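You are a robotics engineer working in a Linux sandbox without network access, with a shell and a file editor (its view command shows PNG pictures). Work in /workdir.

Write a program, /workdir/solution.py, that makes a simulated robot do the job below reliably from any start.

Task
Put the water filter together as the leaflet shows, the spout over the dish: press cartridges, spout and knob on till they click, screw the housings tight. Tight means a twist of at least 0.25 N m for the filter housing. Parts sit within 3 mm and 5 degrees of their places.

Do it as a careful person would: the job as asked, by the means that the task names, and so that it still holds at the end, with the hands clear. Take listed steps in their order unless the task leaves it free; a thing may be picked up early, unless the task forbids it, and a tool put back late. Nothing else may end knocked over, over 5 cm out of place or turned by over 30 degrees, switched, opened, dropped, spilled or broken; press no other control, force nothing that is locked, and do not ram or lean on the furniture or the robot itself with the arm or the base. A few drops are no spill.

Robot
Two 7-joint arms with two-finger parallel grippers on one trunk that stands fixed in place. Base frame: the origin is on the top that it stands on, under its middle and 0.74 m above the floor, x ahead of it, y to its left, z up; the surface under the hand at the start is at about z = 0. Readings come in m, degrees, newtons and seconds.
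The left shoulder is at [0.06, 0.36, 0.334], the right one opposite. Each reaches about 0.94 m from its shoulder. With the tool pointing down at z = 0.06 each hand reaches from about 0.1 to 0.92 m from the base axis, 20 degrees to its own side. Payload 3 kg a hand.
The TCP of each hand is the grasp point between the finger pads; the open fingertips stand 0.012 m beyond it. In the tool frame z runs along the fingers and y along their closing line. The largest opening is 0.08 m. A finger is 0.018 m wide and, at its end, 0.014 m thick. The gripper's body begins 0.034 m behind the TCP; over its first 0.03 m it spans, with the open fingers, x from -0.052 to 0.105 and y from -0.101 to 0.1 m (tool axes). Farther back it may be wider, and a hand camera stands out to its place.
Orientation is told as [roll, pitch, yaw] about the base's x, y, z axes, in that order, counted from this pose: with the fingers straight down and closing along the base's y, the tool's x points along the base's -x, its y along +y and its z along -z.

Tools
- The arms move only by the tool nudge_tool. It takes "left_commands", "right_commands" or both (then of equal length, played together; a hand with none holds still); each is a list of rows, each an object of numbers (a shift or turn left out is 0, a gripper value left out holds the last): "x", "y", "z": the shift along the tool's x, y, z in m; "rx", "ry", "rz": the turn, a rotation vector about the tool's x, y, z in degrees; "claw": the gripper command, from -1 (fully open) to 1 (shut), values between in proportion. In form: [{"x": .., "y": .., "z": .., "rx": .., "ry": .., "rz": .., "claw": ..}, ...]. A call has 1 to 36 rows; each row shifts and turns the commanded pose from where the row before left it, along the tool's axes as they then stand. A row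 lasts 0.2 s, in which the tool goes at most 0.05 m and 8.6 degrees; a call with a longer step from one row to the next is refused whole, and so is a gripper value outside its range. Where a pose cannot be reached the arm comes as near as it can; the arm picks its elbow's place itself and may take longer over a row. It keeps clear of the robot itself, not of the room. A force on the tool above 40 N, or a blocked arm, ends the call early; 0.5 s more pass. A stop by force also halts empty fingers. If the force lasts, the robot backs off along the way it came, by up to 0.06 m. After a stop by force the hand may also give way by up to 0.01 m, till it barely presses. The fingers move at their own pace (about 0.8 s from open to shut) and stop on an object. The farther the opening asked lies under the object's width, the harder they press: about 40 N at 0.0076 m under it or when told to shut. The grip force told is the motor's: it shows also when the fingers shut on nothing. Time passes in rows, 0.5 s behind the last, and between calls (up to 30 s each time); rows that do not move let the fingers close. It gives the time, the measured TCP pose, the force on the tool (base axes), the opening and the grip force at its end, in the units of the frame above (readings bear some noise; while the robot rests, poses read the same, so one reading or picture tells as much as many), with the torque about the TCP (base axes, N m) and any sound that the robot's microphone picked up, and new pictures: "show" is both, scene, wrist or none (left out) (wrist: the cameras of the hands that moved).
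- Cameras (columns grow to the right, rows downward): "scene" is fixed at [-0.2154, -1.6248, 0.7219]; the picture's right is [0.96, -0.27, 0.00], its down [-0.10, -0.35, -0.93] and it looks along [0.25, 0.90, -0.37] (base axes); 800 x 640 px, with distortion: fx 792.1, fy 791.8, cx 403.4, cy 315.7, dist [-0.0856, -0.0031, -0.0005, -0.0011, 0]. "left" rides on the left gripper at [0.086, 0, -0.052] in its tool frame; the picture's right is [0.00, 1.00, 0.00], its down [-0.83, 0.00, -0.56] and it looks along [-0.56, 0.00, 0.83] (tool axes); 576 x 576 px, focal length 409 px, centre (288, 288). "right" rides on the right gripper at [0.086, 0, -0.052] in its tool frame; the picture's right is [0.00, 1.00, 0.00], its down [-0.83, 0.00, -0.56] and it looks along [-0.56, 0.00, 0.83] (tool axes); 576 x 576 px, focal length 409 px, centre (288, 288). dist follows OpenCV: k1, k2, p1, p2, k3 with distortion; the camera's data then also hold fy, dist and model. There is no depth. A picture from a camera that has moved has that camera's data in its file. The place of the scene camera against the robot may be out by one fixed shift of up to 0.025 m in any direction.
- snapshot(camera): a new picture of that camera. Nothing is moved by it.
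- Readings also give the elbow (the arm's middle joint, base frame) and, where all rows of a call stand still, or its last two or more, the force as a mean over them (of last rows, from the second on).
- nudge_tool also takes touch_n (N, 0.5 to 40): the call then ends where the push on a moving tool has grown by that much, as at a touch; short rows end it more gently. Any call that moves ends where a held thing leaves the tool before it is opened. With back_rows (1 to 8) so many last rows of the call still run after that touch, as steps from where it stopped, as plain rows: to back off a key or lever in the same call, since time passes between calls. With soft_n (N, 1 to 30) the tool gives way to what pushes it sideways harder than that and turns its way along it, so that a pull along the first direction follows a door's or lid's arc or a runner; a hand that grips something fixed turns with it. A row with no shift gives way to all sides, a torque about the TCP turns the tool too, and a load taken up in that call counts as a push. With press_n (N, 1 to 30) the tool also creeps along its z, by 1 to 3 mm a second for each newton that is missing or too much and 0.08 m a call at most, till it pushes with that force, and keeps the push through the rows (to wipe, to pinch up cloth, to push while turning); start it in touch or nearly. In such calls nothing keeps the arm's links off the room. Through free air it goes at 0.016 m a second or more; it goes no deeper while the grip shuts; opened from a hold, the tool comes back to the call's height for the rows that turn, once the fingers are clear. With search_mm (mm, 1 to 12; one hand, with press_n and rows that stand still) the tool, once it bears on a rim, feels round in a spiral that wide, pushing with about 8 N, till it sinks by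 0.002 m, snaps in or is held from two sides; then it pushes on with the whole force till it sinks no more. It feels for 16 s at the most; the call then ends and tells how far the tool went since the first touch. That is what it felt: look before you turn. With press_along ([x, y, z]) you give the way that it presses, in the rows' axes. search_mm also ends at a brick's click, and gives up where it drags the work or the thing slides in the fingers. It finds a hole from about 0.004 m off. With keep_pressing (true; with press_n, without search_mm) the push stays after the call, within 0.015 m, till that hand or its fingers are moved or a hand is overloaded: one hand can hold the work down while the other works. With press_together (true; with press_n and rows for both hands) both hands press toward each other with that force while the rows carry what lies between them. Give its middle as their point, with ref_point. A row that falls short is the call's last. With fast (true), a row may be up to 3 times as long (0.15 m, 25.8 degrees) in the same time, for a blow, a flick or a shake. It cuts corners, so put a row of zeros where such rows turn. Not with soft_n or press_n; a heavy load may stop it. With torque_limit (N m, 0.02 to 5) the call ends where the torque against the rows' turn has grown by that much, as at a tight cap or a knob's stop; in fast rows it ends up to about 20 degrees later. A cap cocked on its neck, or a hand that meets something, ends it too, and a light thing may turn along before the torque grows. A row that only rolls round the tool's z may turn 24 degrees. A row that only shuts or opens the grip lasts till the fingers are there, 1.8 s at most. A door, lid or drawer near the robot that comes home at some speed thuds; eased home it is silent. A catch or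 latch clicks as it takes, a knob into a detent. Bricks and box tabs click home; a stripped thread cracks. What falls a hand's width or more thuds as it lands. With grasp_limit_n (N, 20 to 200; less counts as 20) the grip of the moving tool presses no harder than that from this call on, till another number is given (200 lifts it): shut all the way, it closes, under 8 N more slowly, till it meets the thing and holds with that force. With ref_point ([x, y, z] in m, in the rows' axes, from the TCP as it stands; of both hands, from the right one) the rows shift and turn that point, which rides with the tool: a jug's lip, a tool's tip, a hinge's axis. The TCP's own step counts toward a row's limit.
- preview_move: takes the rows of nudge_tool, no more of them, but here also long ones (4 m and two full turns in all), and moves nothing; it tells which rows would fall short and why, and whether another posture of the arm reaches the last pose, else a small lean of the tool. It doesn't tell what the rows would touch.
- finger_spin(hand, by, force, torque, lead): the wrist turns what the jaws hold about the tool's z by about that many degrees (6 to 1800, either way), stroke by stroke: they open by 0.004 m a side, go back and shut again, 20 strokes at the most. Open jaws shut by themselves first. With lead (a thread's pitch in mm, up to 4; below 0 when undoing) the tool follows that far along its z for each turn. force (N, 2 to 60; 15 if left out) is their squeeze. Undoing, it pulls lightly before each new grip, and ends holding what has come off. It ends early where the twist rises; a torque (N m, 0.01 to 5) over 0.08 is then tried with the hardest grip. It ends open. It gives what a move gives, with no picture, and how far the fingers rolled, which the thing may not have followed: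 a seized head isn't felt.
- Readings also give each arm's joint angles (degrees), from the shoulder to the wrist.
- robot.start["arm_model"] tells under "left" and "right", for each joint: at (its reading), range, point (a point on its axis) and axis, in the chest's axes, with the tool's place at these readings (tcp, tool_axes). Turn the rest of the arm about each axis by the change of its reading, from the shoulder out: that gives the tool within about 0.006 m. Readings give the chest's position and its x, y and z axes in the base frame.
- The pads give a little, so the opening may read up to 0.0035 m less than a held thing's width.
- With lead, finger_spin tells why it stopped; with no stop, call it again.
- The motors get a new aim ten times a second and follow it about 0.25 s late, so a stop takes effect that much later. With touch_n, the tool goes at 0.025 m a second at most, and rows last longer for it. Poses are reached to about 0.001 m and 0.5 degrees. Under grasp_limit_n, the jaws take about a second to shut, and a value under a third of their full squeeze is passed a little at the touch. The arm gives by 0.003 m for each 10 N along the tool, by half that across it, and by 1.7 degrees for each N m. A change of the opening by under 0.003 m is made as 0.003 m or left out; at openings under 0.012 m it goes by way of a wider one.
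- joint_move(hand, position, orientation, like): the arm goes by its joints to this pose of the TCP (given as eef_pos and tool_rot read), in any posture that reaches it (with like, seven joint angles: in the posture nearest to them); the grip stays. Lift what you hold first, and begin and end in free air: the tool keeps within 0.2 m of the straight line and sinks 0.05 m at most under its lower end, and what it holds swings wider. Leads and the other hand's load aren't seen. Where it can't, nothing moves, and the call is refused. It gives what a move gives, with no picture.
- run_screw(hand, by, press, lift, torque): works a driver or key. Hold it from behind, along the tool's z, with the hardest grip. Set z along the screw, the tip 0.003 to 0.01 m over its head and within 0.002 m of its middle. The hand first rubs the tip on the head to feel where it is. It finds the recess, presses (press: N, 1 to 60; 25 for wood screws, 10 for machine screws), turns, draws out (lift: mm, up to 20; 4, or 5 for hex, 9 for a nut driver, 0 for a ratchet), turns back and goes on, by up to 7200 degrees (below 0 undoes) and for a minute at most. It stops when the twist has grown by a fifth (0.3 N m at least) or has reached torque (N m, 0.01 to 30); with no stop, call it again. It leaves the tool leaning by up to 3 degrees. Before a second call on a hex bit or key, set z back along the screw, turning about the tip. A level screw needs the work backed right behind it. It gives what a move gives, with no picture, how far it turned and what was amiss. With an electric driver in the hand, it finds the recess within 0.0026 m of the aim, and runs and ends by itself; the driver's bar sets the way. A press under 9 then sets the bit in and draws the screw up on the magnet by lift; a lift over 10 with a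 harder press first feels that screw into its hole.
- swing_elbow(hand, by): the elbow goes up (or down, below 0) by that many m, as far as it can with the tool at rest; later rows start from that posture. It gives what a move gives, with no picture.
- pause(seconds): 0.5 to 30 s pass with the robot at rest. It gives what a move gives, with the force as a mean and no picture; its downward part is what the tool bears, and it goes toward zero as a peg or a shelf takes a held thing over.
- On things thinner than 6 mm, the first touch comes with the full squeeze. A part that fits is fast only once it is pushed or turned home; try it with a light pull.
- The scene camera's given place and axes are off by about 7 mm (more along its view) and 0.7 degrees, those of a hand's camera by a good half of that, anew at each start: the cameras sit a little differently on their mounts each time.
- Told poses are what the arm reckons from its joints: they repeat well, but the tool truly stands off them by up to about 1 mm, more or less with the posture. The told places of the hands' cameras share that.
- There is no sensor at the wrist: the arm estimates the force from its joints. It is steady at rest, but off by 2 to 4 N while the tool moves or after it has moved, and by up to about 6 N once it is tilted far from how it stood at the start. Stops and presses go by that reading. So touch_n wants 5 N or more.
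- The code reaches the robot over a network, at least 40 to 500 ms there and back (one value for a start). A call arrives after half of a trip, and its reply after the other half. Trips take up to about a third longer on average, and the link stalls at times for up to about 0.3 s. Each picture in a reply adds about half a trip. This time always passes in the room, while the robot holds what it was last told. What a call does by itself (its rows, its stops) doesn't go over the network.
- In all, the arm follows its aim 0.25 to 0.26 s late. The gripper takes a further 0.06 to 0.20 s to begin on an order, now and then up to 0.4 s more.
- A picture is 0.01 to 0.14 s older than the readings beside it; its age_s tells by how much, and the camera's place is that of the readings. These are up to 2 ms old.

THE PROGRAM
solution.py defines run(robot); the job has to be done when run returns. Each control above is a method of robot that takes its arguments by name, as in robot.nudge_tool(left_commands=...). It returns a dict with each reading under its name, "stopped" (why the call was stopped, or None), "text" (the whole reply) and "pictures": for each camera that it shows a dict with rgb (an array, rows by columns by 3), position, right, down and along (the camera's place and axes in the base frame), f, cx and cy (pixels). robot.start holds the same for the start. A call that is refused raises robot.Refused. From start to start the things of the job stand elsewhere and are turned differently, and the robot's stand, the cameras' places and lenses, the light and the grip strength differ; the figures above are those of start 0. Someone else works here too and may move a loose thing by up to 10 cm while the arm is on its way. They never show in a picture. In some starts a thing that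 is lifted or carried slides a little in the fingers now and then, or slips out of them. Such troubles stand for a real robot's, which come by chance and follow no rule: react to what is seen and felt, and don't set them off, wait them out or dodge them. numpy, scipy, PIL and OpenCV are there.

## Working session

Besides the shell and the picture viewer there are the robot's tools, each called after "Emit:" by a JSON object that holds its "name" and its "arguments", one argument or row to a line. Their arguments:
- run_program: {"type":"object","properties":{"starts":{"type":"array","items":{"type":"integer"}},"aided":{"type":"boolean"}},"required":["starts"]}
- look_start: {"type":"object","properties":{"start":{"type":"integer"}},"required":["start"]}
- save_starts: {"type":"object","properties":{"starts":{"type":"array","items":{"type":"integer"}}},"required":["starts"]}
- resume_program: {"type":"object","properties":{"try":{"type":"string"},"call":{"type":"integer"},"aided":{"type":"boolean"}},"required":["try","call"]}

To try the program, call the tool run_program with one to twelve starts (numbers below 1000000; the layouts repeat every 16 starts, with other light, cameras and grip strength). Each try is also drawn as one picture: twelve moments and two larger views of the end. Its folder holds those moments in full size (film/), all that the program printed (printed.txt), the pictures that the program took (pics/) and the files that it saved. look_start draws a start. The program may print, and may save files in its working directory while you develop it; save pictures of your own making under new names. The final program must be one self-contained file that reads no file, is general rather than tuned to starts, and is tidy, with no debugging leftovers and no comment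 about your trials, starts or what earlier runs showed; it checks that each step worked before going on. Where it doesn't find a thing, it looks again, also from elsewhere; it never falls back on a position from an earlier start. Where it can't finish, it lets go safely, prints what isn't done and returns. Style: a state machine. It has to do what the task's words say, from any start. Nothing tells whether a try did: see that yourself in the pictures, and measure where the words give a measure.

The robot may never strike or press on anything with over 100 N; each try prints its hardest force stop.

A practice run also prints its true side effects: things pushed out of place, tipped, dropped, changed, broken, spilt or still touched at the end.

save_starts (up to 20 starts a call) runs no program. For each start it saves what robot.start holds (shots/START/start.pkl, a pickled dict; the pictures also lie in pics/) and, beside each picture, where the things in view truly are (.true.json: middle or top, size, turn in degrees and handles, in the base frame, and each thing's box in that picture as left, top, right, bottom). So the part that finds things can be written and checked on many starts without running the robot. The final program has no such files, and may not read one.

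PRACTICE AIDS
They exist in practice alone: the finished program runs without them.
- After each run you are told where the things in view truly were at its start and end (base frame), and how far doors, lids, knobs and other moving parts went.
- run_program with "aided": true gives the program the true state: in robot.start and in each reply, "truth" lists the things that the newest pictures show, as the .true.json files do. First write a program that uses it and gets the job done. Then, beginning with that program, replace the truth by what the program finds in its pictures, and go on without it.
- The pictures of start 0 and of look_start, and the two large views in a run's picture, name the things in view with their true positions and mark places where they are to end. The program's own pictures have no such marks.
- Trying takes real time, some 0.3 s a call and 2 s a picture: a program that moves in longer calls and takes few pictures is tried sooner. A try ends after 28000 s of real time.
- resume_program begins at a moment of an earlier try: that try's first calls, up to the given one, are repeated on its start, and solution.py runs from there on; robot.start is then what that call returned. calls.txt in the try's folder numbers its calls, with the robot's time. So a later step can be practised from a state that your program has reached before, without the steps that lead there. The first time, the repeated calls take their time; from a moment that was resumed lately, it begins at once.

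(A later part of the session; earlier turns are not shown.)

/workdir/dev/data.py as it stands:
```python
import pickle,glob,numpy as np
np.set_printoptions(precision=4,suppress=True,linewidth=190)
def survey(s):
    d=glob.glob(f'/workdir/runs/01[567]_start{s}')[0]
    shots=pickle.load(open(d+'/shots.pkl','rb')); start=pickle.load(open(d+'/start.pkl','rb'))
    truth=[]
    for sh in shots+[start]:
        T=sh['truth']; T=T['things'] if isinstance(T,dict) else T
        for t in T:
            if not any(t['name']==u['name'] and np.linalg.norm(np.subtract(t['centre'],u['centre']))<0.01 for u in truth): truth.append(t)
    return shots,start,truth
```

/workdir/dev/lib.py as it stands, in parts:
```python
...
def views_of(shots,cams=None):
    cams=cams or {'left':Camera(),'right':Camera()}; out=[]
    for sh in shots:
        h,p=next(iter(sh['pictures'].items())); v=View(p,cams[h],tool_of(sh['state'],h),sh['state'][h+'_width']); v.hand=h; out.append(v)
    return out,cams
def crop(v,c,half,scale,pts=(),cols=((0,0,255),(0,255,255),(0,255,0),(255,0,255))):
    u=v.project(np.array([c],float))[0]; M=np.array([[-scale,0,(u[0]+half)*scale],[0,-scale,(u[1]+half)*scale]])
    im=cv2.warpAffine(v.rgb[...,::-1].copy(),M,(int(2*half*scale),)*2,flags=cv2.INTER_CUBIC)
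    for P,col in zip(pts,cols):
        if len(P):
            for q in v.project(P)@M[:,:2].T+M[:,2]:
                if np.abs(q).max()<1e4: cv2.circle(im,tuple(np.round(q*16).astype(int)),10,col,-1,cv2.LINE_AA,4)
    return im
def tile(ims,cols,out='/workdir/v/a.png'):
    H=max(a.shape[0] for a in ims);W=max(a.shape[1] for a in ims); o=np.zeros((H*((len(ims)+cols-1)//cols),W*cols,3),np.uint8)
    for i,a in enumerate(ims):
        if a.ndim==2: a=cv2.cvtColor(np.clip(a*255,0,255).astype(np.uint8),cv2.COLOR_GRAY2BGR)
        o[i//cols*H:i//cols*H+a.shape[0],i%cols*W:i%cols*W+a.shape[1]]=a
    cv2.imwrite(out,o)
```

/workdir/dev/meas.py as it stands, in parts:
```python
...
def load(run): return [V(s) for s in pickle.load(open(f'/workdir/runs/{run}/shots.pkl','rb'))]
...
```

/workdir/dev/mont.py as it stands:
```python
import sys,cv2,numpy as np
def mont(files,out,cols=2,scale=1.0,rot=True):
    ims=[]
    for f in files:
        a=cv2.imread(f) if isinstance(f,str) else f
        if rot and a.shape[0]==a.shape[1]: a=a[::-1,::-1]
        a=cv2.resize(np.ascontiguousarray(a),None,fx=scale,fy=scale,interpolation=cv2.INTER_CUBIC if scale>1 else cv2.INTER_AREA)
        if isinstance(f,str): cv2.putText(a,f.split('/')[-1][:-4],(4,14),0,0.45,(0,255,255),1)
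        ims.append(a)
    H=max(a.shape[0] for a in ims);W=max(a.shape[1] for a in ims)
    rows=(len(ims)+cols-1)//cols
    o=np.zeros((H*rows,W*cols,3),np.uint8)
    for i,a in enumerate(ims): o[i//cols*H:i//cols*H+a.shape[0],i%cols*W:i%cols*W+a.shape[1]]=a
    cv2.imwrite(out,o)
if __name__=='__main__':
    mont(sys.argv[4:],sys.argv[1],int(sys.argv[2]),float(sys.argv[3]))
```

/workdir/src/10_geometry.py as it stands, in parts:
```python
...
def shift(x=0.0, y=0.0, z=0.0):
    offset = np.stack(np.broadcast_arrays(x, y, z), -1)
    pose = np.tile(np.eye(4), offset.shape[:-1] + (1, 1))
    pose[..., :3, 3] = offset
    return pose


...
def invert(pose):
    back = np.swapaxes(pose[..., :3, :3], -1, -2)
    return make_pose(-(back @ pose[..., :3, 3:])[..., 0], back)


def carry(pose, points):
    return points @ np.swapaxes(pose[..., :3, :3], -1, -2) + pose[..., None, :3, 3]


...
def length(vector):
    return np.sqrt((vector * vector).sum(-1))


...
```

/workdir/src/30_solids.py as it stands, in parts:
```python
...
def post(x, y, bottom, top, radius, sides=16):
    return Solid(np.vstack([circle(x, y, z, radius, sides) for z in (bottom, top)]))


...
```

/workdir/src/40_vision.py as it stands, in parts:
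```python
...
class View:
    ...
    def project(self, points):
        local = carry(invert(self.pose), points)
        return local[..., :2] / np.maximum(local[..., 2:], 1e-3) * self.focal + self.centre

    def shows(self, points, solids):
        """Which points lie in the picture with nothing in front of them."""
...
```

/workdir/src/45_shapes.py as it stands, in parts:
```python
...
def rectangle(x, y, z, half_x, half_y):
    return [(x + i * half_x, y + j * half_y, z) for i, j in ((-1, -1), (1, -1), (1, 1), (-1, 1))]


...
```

View /workdir/v/lay1.png

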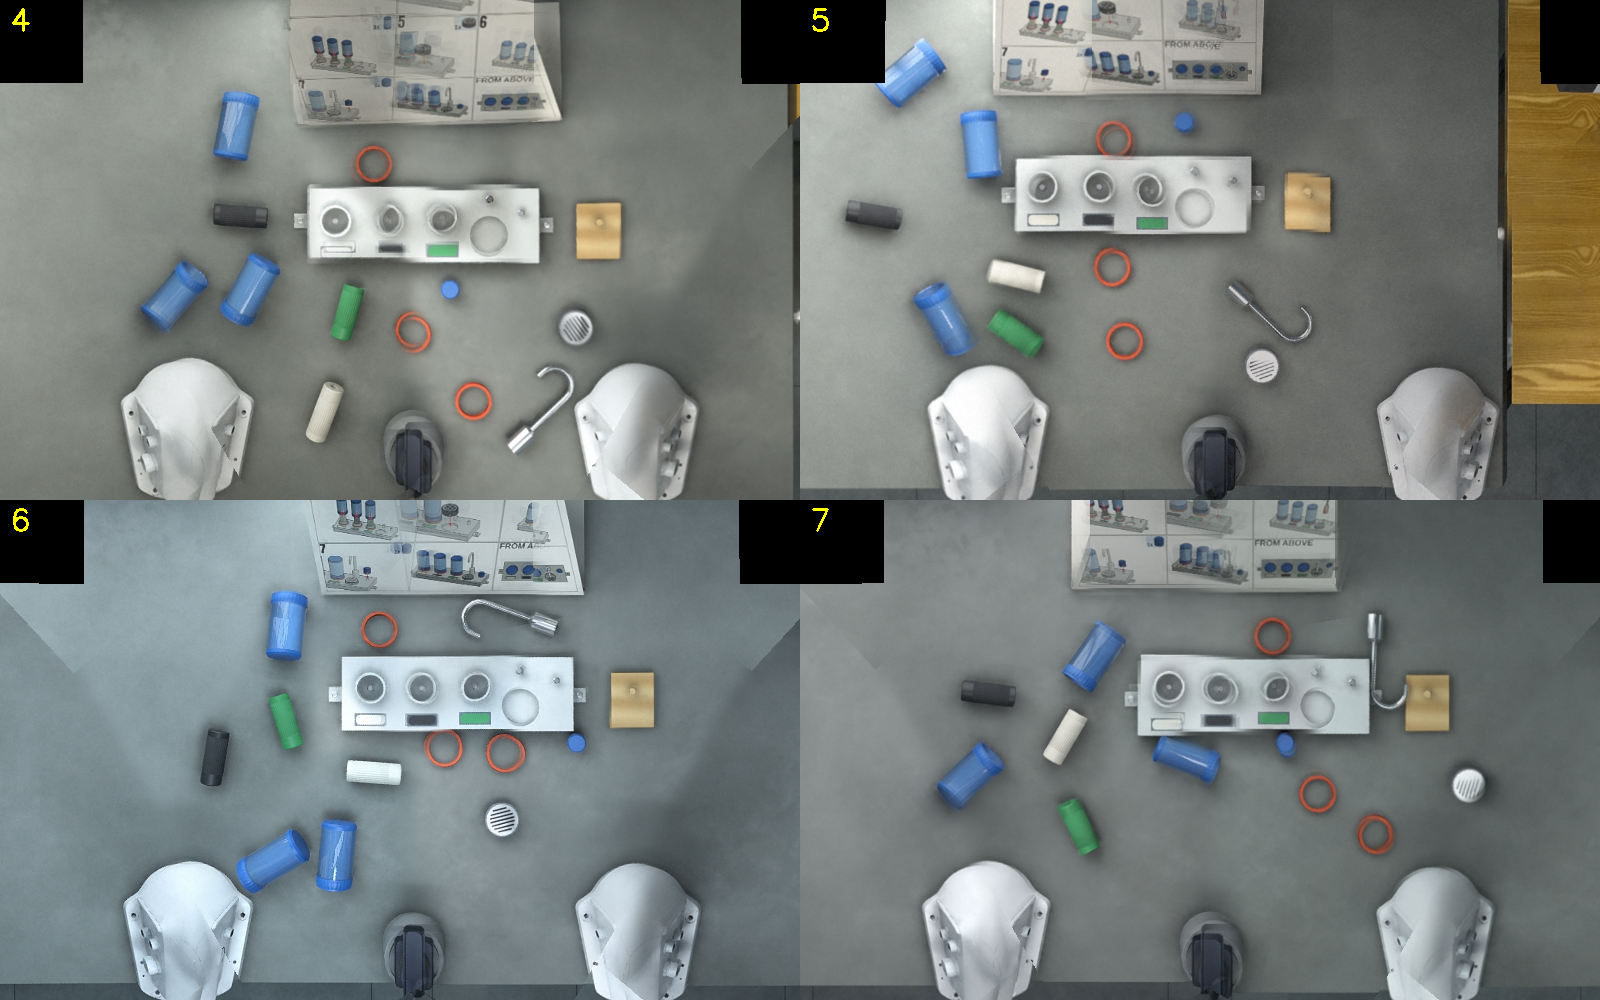

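View /workdir/v/lay2.png

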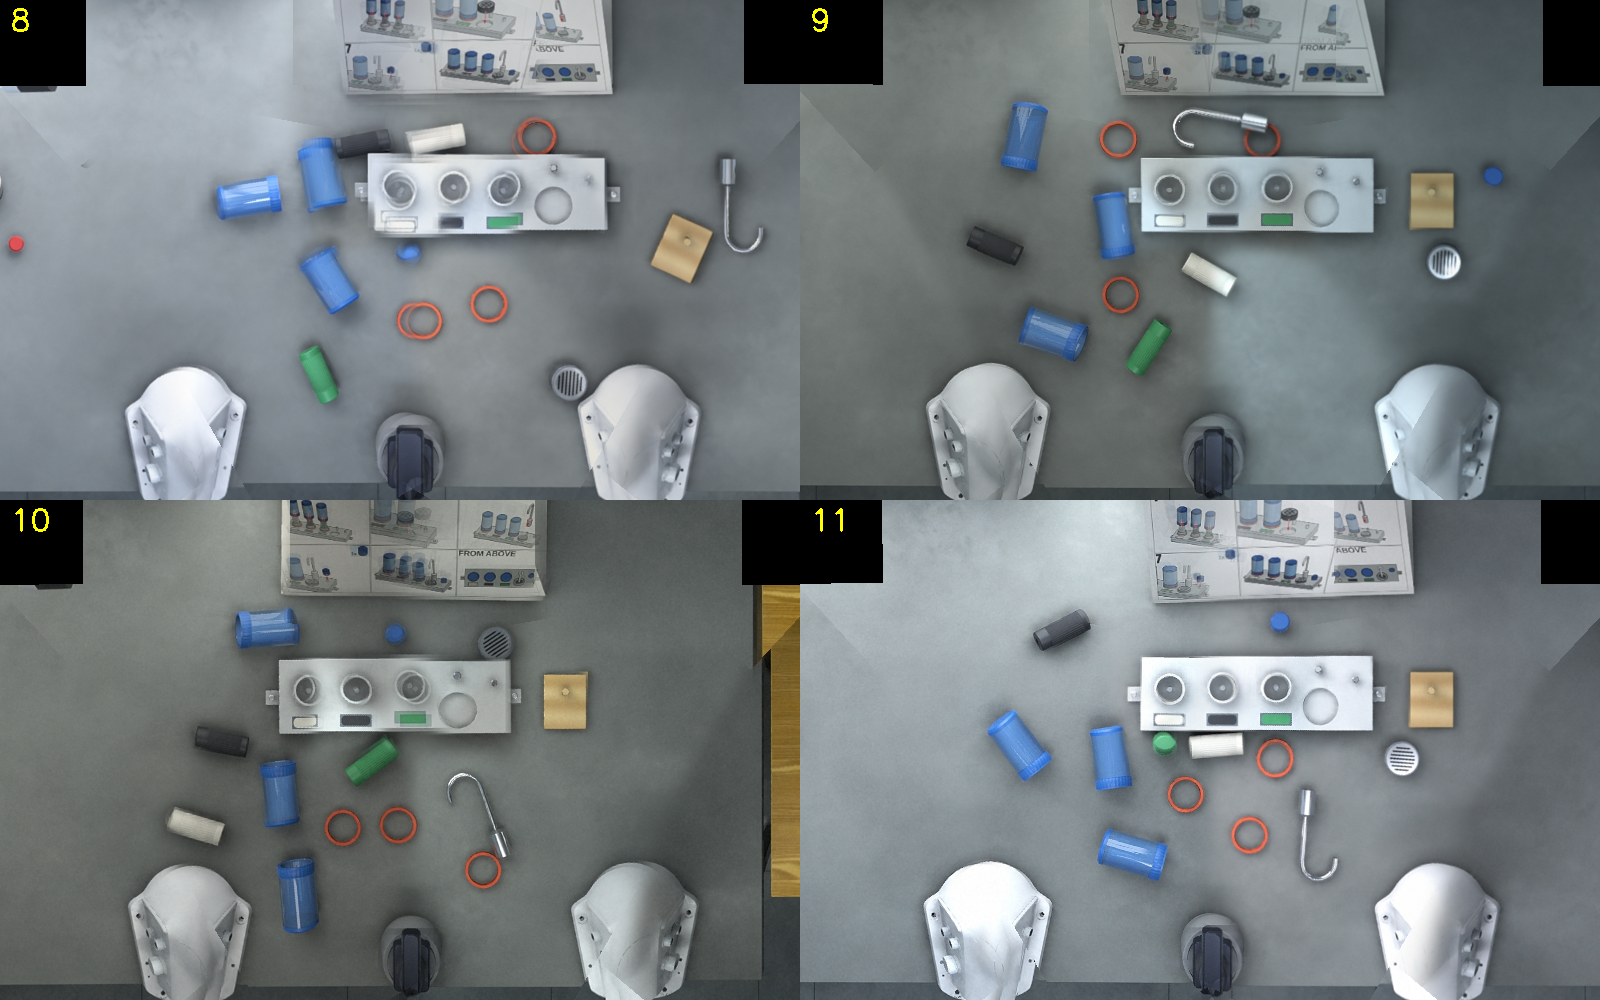

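View /workdir/v/lay3.png

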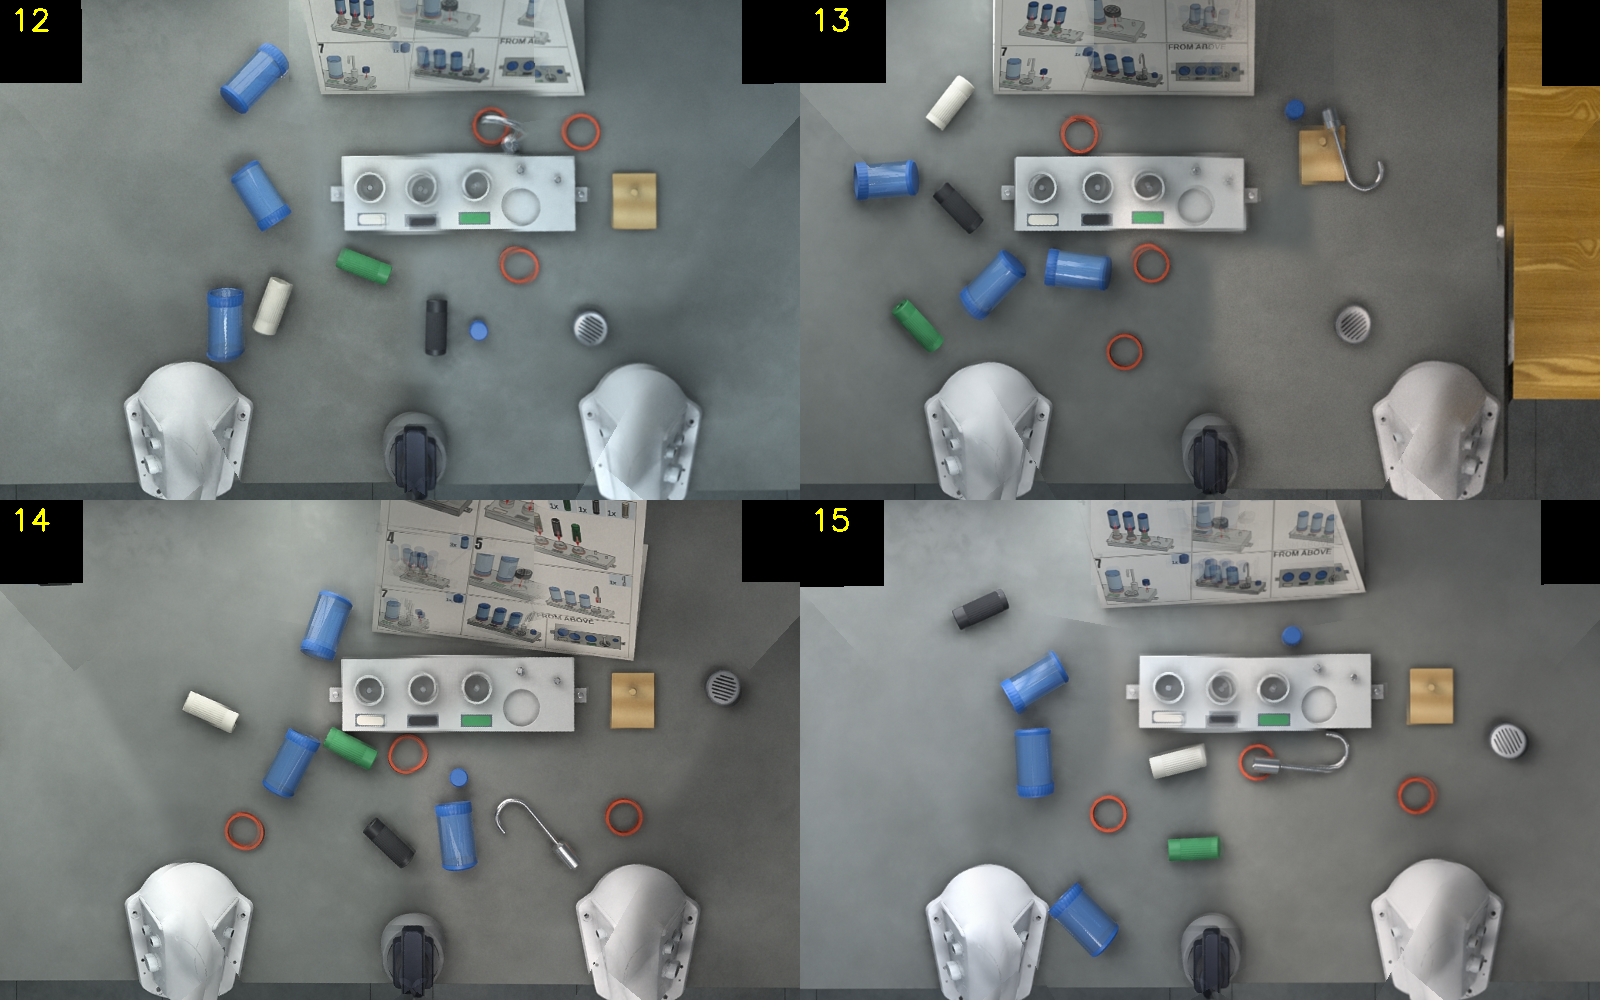

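```bash
cd /workdir; for d in runs/00[4-9]* runs/01[0-4]*; do echo $d $(ls $d/pics | wc -l) $(ls $d | tr '\n' ' '); done; python3 - <<'E'
import sys; sys.path.insert(0,'dev')
from lib import *
import pickle
cal=pickle.load(open('/tmp/cal.pkl','rb'))
ims=[]
for s,names in ((18,['filter housing','carbon cartridge','sediment cartridge','mineral cartridge','drip dish','spout','tap knob','spout rest']),(22,['filter housing','carbon cartridge','sediment cartridge','mineral cartridge','drip dish','spout','tap knob','seal ring']),(29,['filter housing','carbon cartridge','sediment cartridge','mineral cartridge','drip dish','spout','tap knob','seal ring'])):
    shots,start,truth=survey(s); views,cams=views_of(shots)
    for h in cams: cams[h].error=cal[s][1][h]; cams[h].calibrated=True
    for n in names:
        t=[t for t in truth if t['name']==n][0]; c=np.array(t['centre'])
        v=min(views,key=lambda v: length(v.project(c[None])[0]-288) if v.shows(c[None],[])[0] else 1e4)
        ims.append(crop(v,c,50 if n!='spout' else 66,2 if n!='spout' else 1.5))
tile(ims,8)
E
```

```text
runs/004_start2 24 calls.txt film film.png pics printed.txt shots.pkl solution.py
runs/005_start2 64 calls.txt film film.png pics printed.txt shots.pkl solution.py
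runs/006_start2 44 calls.txt film film.png pics printed.txt shots.pkl solution.py
runs/007_start2 42 calls.txt film film.png pics printed.txt shots.pkl solution.py
runs/008_start2 28 calls.txt film film.png pics printed.txt solution.py
runs/009_start2 14 calls.txt film film.png pics printed.txt shots.pkl solution.py
runs/010_start2 2 calls.txt film film.png pics printed.txt solution.py
runs/011_start2 2 calls.txt film film.png pics printed.txt solution.py
runs/012_start2 24 calls.txt film film.png pics printed.txt shots.pkl solution.py
runs/013_start2 20 calls.txt film film.png pics printed.txt shots.pkl solution.py
runs/014_start2 20 calls.txt film film.png pics printed.txt shots.pkl solution.py
```

View /workdir/v/a.png

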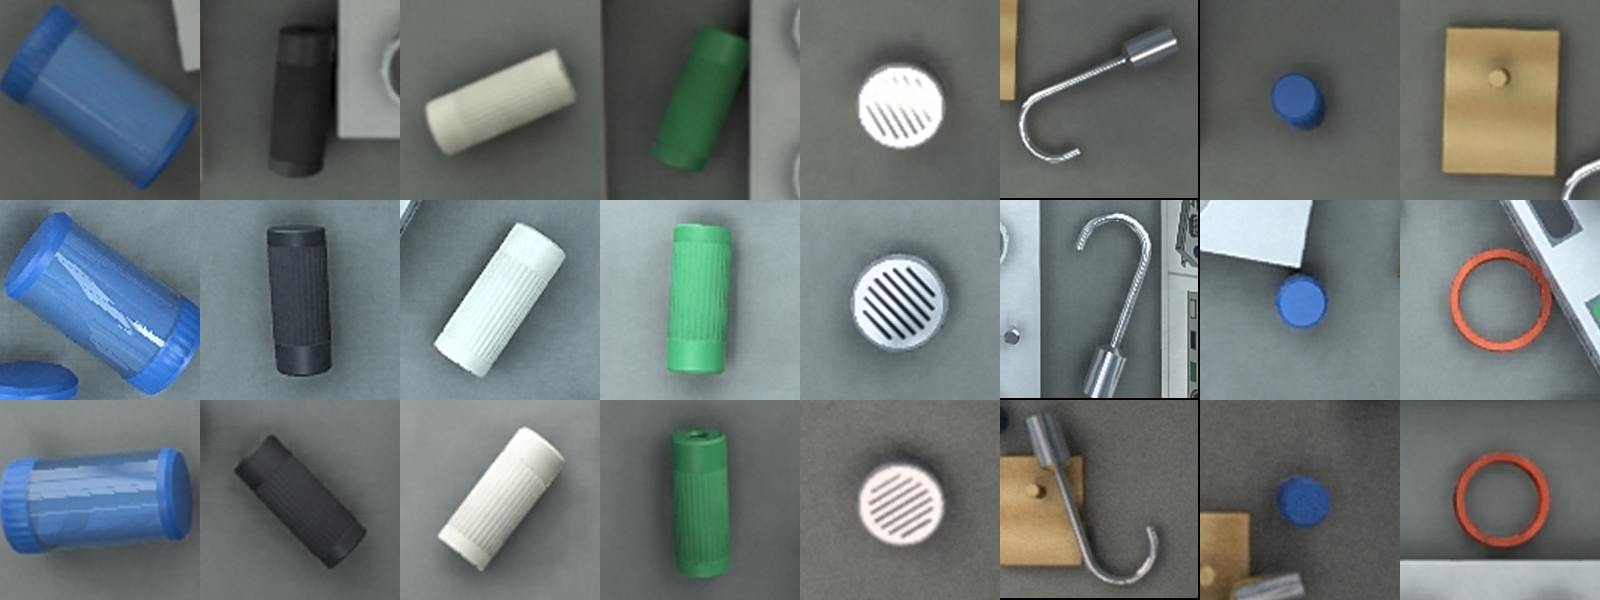

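```bash
cd /workdir; ls runs/005_start2/pics/*.png | wc -l; python3 dev/mont.py v/a.png 8 0.34 $(ls runs/00[5679]_start2/pics/*.png runs/01[234]_start2/pics/*.png | grep -v scene | grep -v 000_ | awk 'NR%2==0' | head -48)
```

```text
32
```

View /workdir/v/a.png

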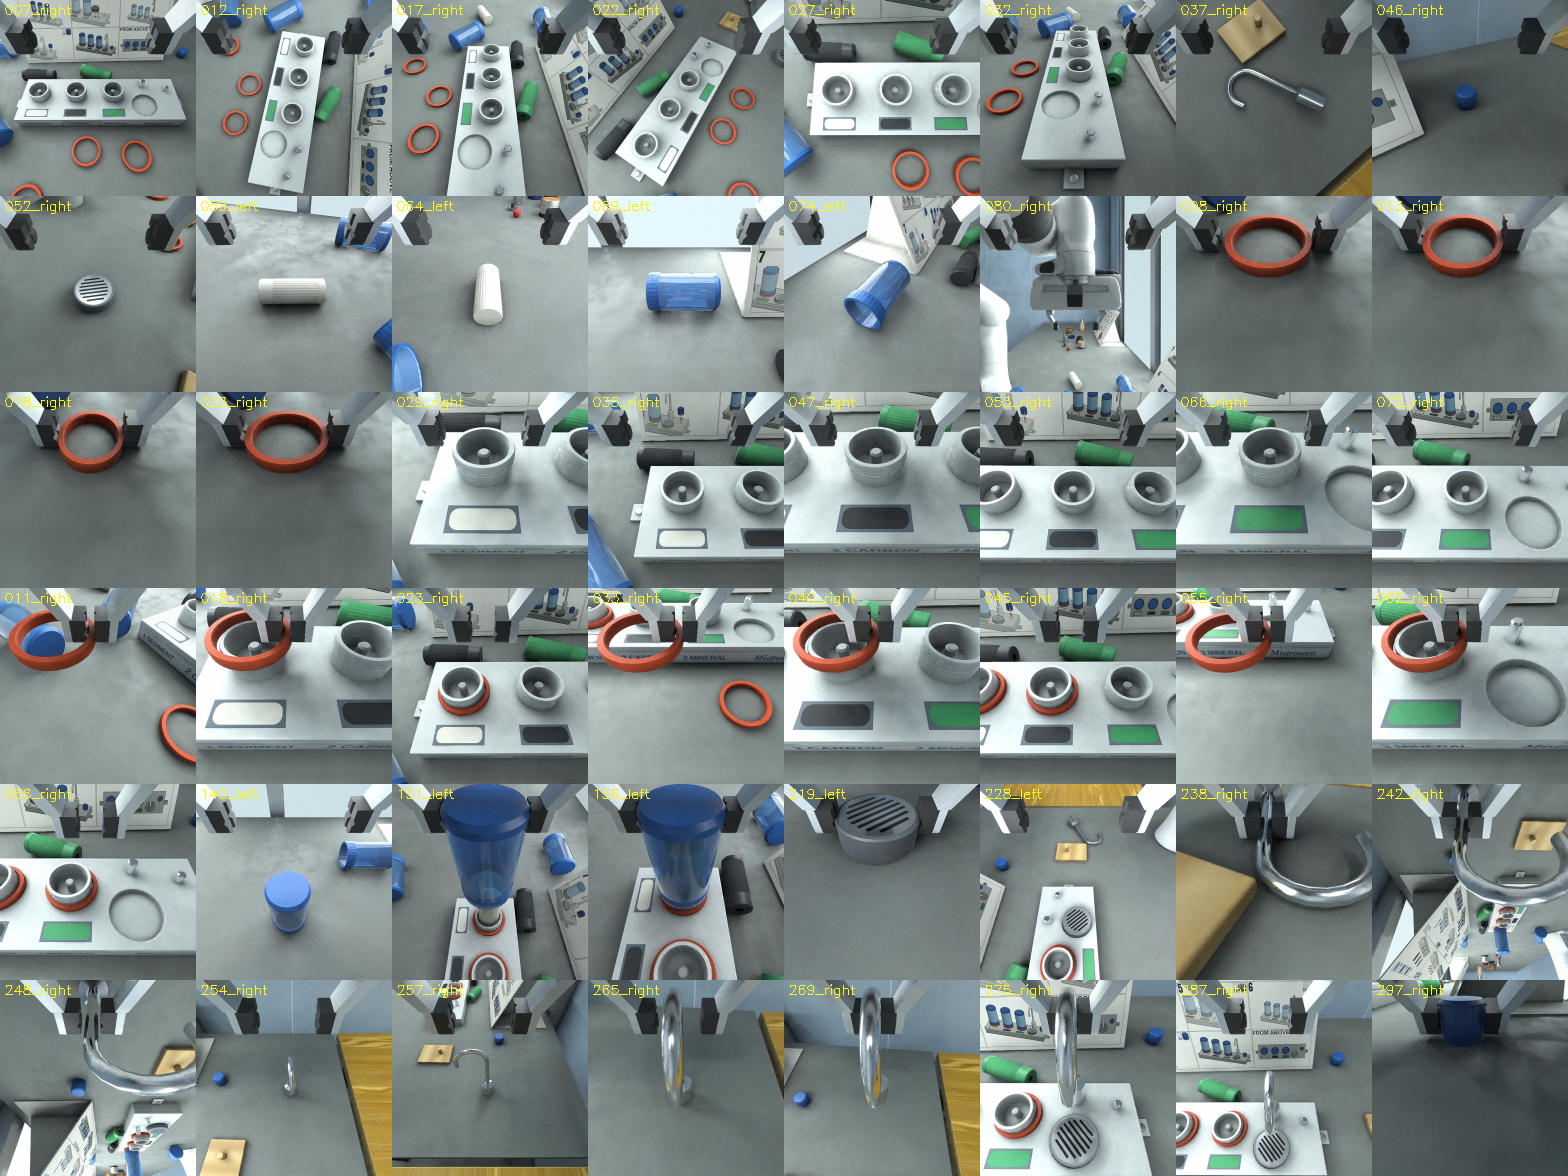

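```bash
cd /workdir; cat >> dev/lib.py <<'E'
def calibrated(s):
    import pickle
    cal=pickle.load(open('/workdir/dev/cal.pkl','rb'))
    shots,start,truth=survey(s); views,cams=views_of(shots)
    for h in cams: cams[h].error=cal[s][1][h]; cams[h].calibrated=True
    return views,cal[s][0],truth,start,shots
def wire(v,solids,im=None,col=(0,255,255)):
    im=v.rgb[...,::-1].copy() if im is None else im
    for s in solids:
        if (carry(invert(v.pose),s.corners)[:,2]>0.01).all():
            cv2.polylines(im,[cv2.convexHull(np.round(v.project(s.corners)).astype(np.int32))],True,col,1,cv2.LINE_AA)
    return im
E
cp /tmp/cal.pkl dev/cal.pkl
python3 - <<'E'
import sys; sys.path.insert(0,'dev')
from lib import *
views,B,truth,start,shots=calibrated(22)
S=[post(0,0,0,0.03,0.052),box((-0.09,0.03),(-0.03,0.03),(0.03,0.10)),rod([0,0,0.1],[-0.14,0,0.7],0.018)]
for s in (1,-1):
    S+=[post(0.06,s*0.36,0,0.14,0.075),box((-0.1,0.07),(s*0.36-0.1,s*0.36+0.1),(0,0.015)),post(0.06,s*.36,0.14,0.4,0.06)]
ims=[wire(v,S) for v in views]
sel=[0,2,3,4,10,13]
tile([ims[i] for i in sel],3)
p=start['pictures']['scene']; print({k:v for k,v in p.items() if k!='rgb'})
im=np.ascontiguousarray(p['rgb'][...,::-1])
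R=np.array([p['right'],p['down'],p['along']]); 
for s in S:
    q,_=cv2.projectPoints(s.corners,cv2.Rodrigues(R)[0],-R@np.array(p['position']),np.array([[p['f'],0,p['cx']],[0,p['f'],p['cy']],[0,0,1]]),np.array(p['dist']))
    cv2.polylines(im,[cv2.convexHull(np.round(q[:,0]).astype(np.int32))],True,(0,255,255),1,cv2.LINE_AA)
cv2.imwrite('v/b.png',cv2.resize(im[0:460,130:530],None,fx=2,fy=2,interpolation=cv2.INTER_CUBIC))
E
```

```text
{'position': array([0.0977, 0.7689, 0.4862]), 'right': array([-0.9329, -0.36  ,  0.    ]), 'down': array([-0.1559,  0.404 , -0.9014]), 'along': array([ 0.3245, -0.8409, -0.4331]), 'f': 717.2, 'cx': 403.4, 'cy': 315.7, 'fy': 717.0, 'dist': array([-0.0856, -0.0031, -0.0005, -0.0011,  0.    ]), 'model': 'radial', 'age_s': 0.09}
```

View /workdir/v/a.png

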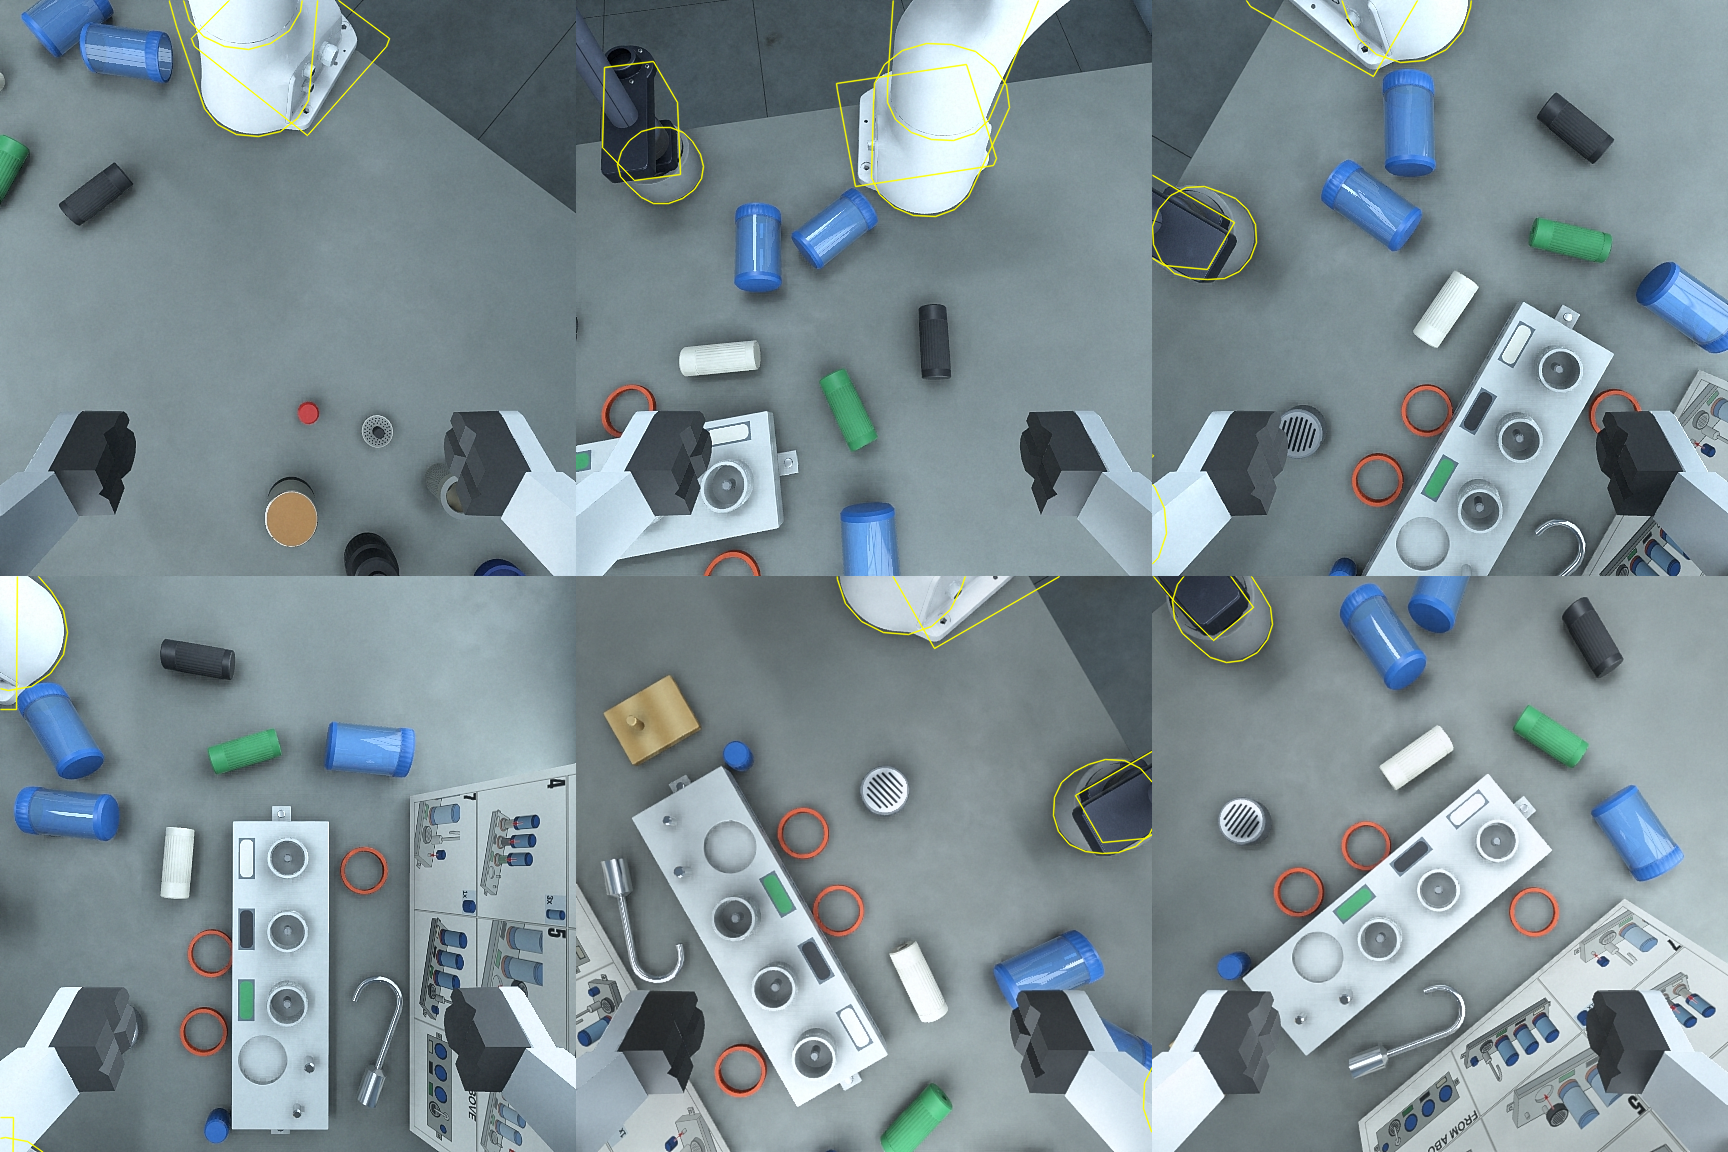

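View /workdir/v/b.png

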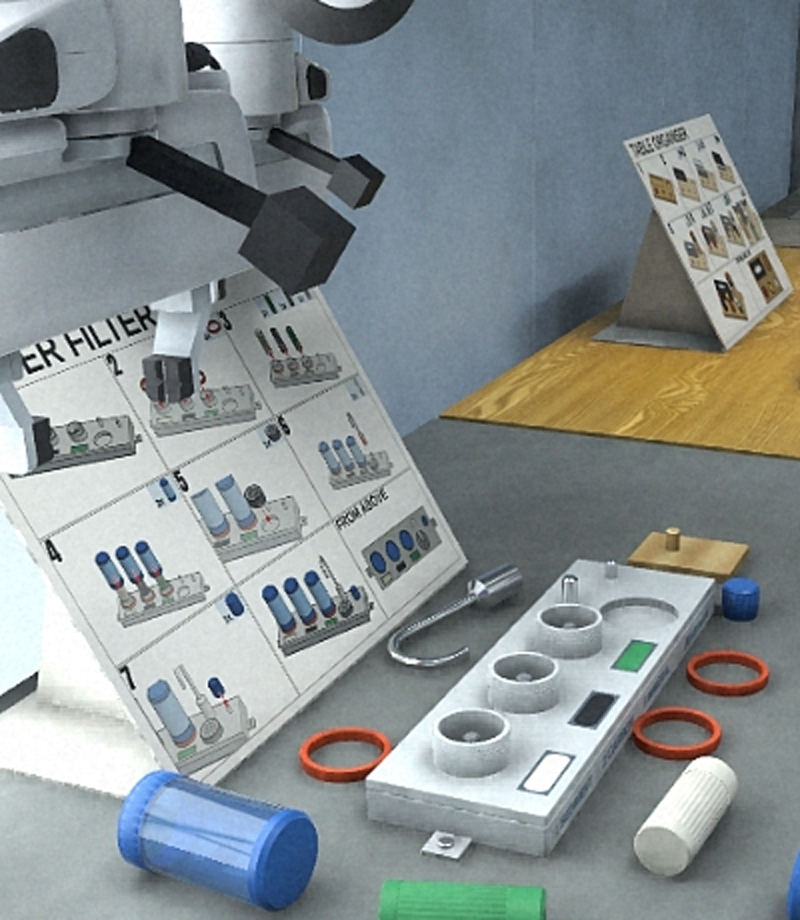

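```bash
cd /workdir; python3 - <<'E'
import sys; sys.path.insert(0,'dev')
from lib import *
ims=[]
for s in (22,20):
    views,B,truth,start,shots=calibrated(s)
    t=[t for t in truth if t['name']=='leaflet'][0]
    L=shift(t['centre'][0]-0.0965,t['centre'][1],0)
    u,w=np.meshgrid(np.arange(0.25,-0.25,-0.001),np.arange(0.34,-0.03,-0.001))
    P=carry(L,np.stack([w*0.5,u,w*0.866],-1).reshape(-1,3))
    for i in (4,6,11):
        v=views[i]; q=v.project(P).reshape(u.shape+(2,)).astype(np.float32)
        im=cv2.remap(v.rgb[...,::-1].copy(),q[...,0],q[...,1],cv2.INTER_LINEAR)
        cv2.rectangle(im,(40,34),(460,340),(0,255,255),1)
        ims.append(im)
tile(ims,3)
E
```

```text
(no output)
```

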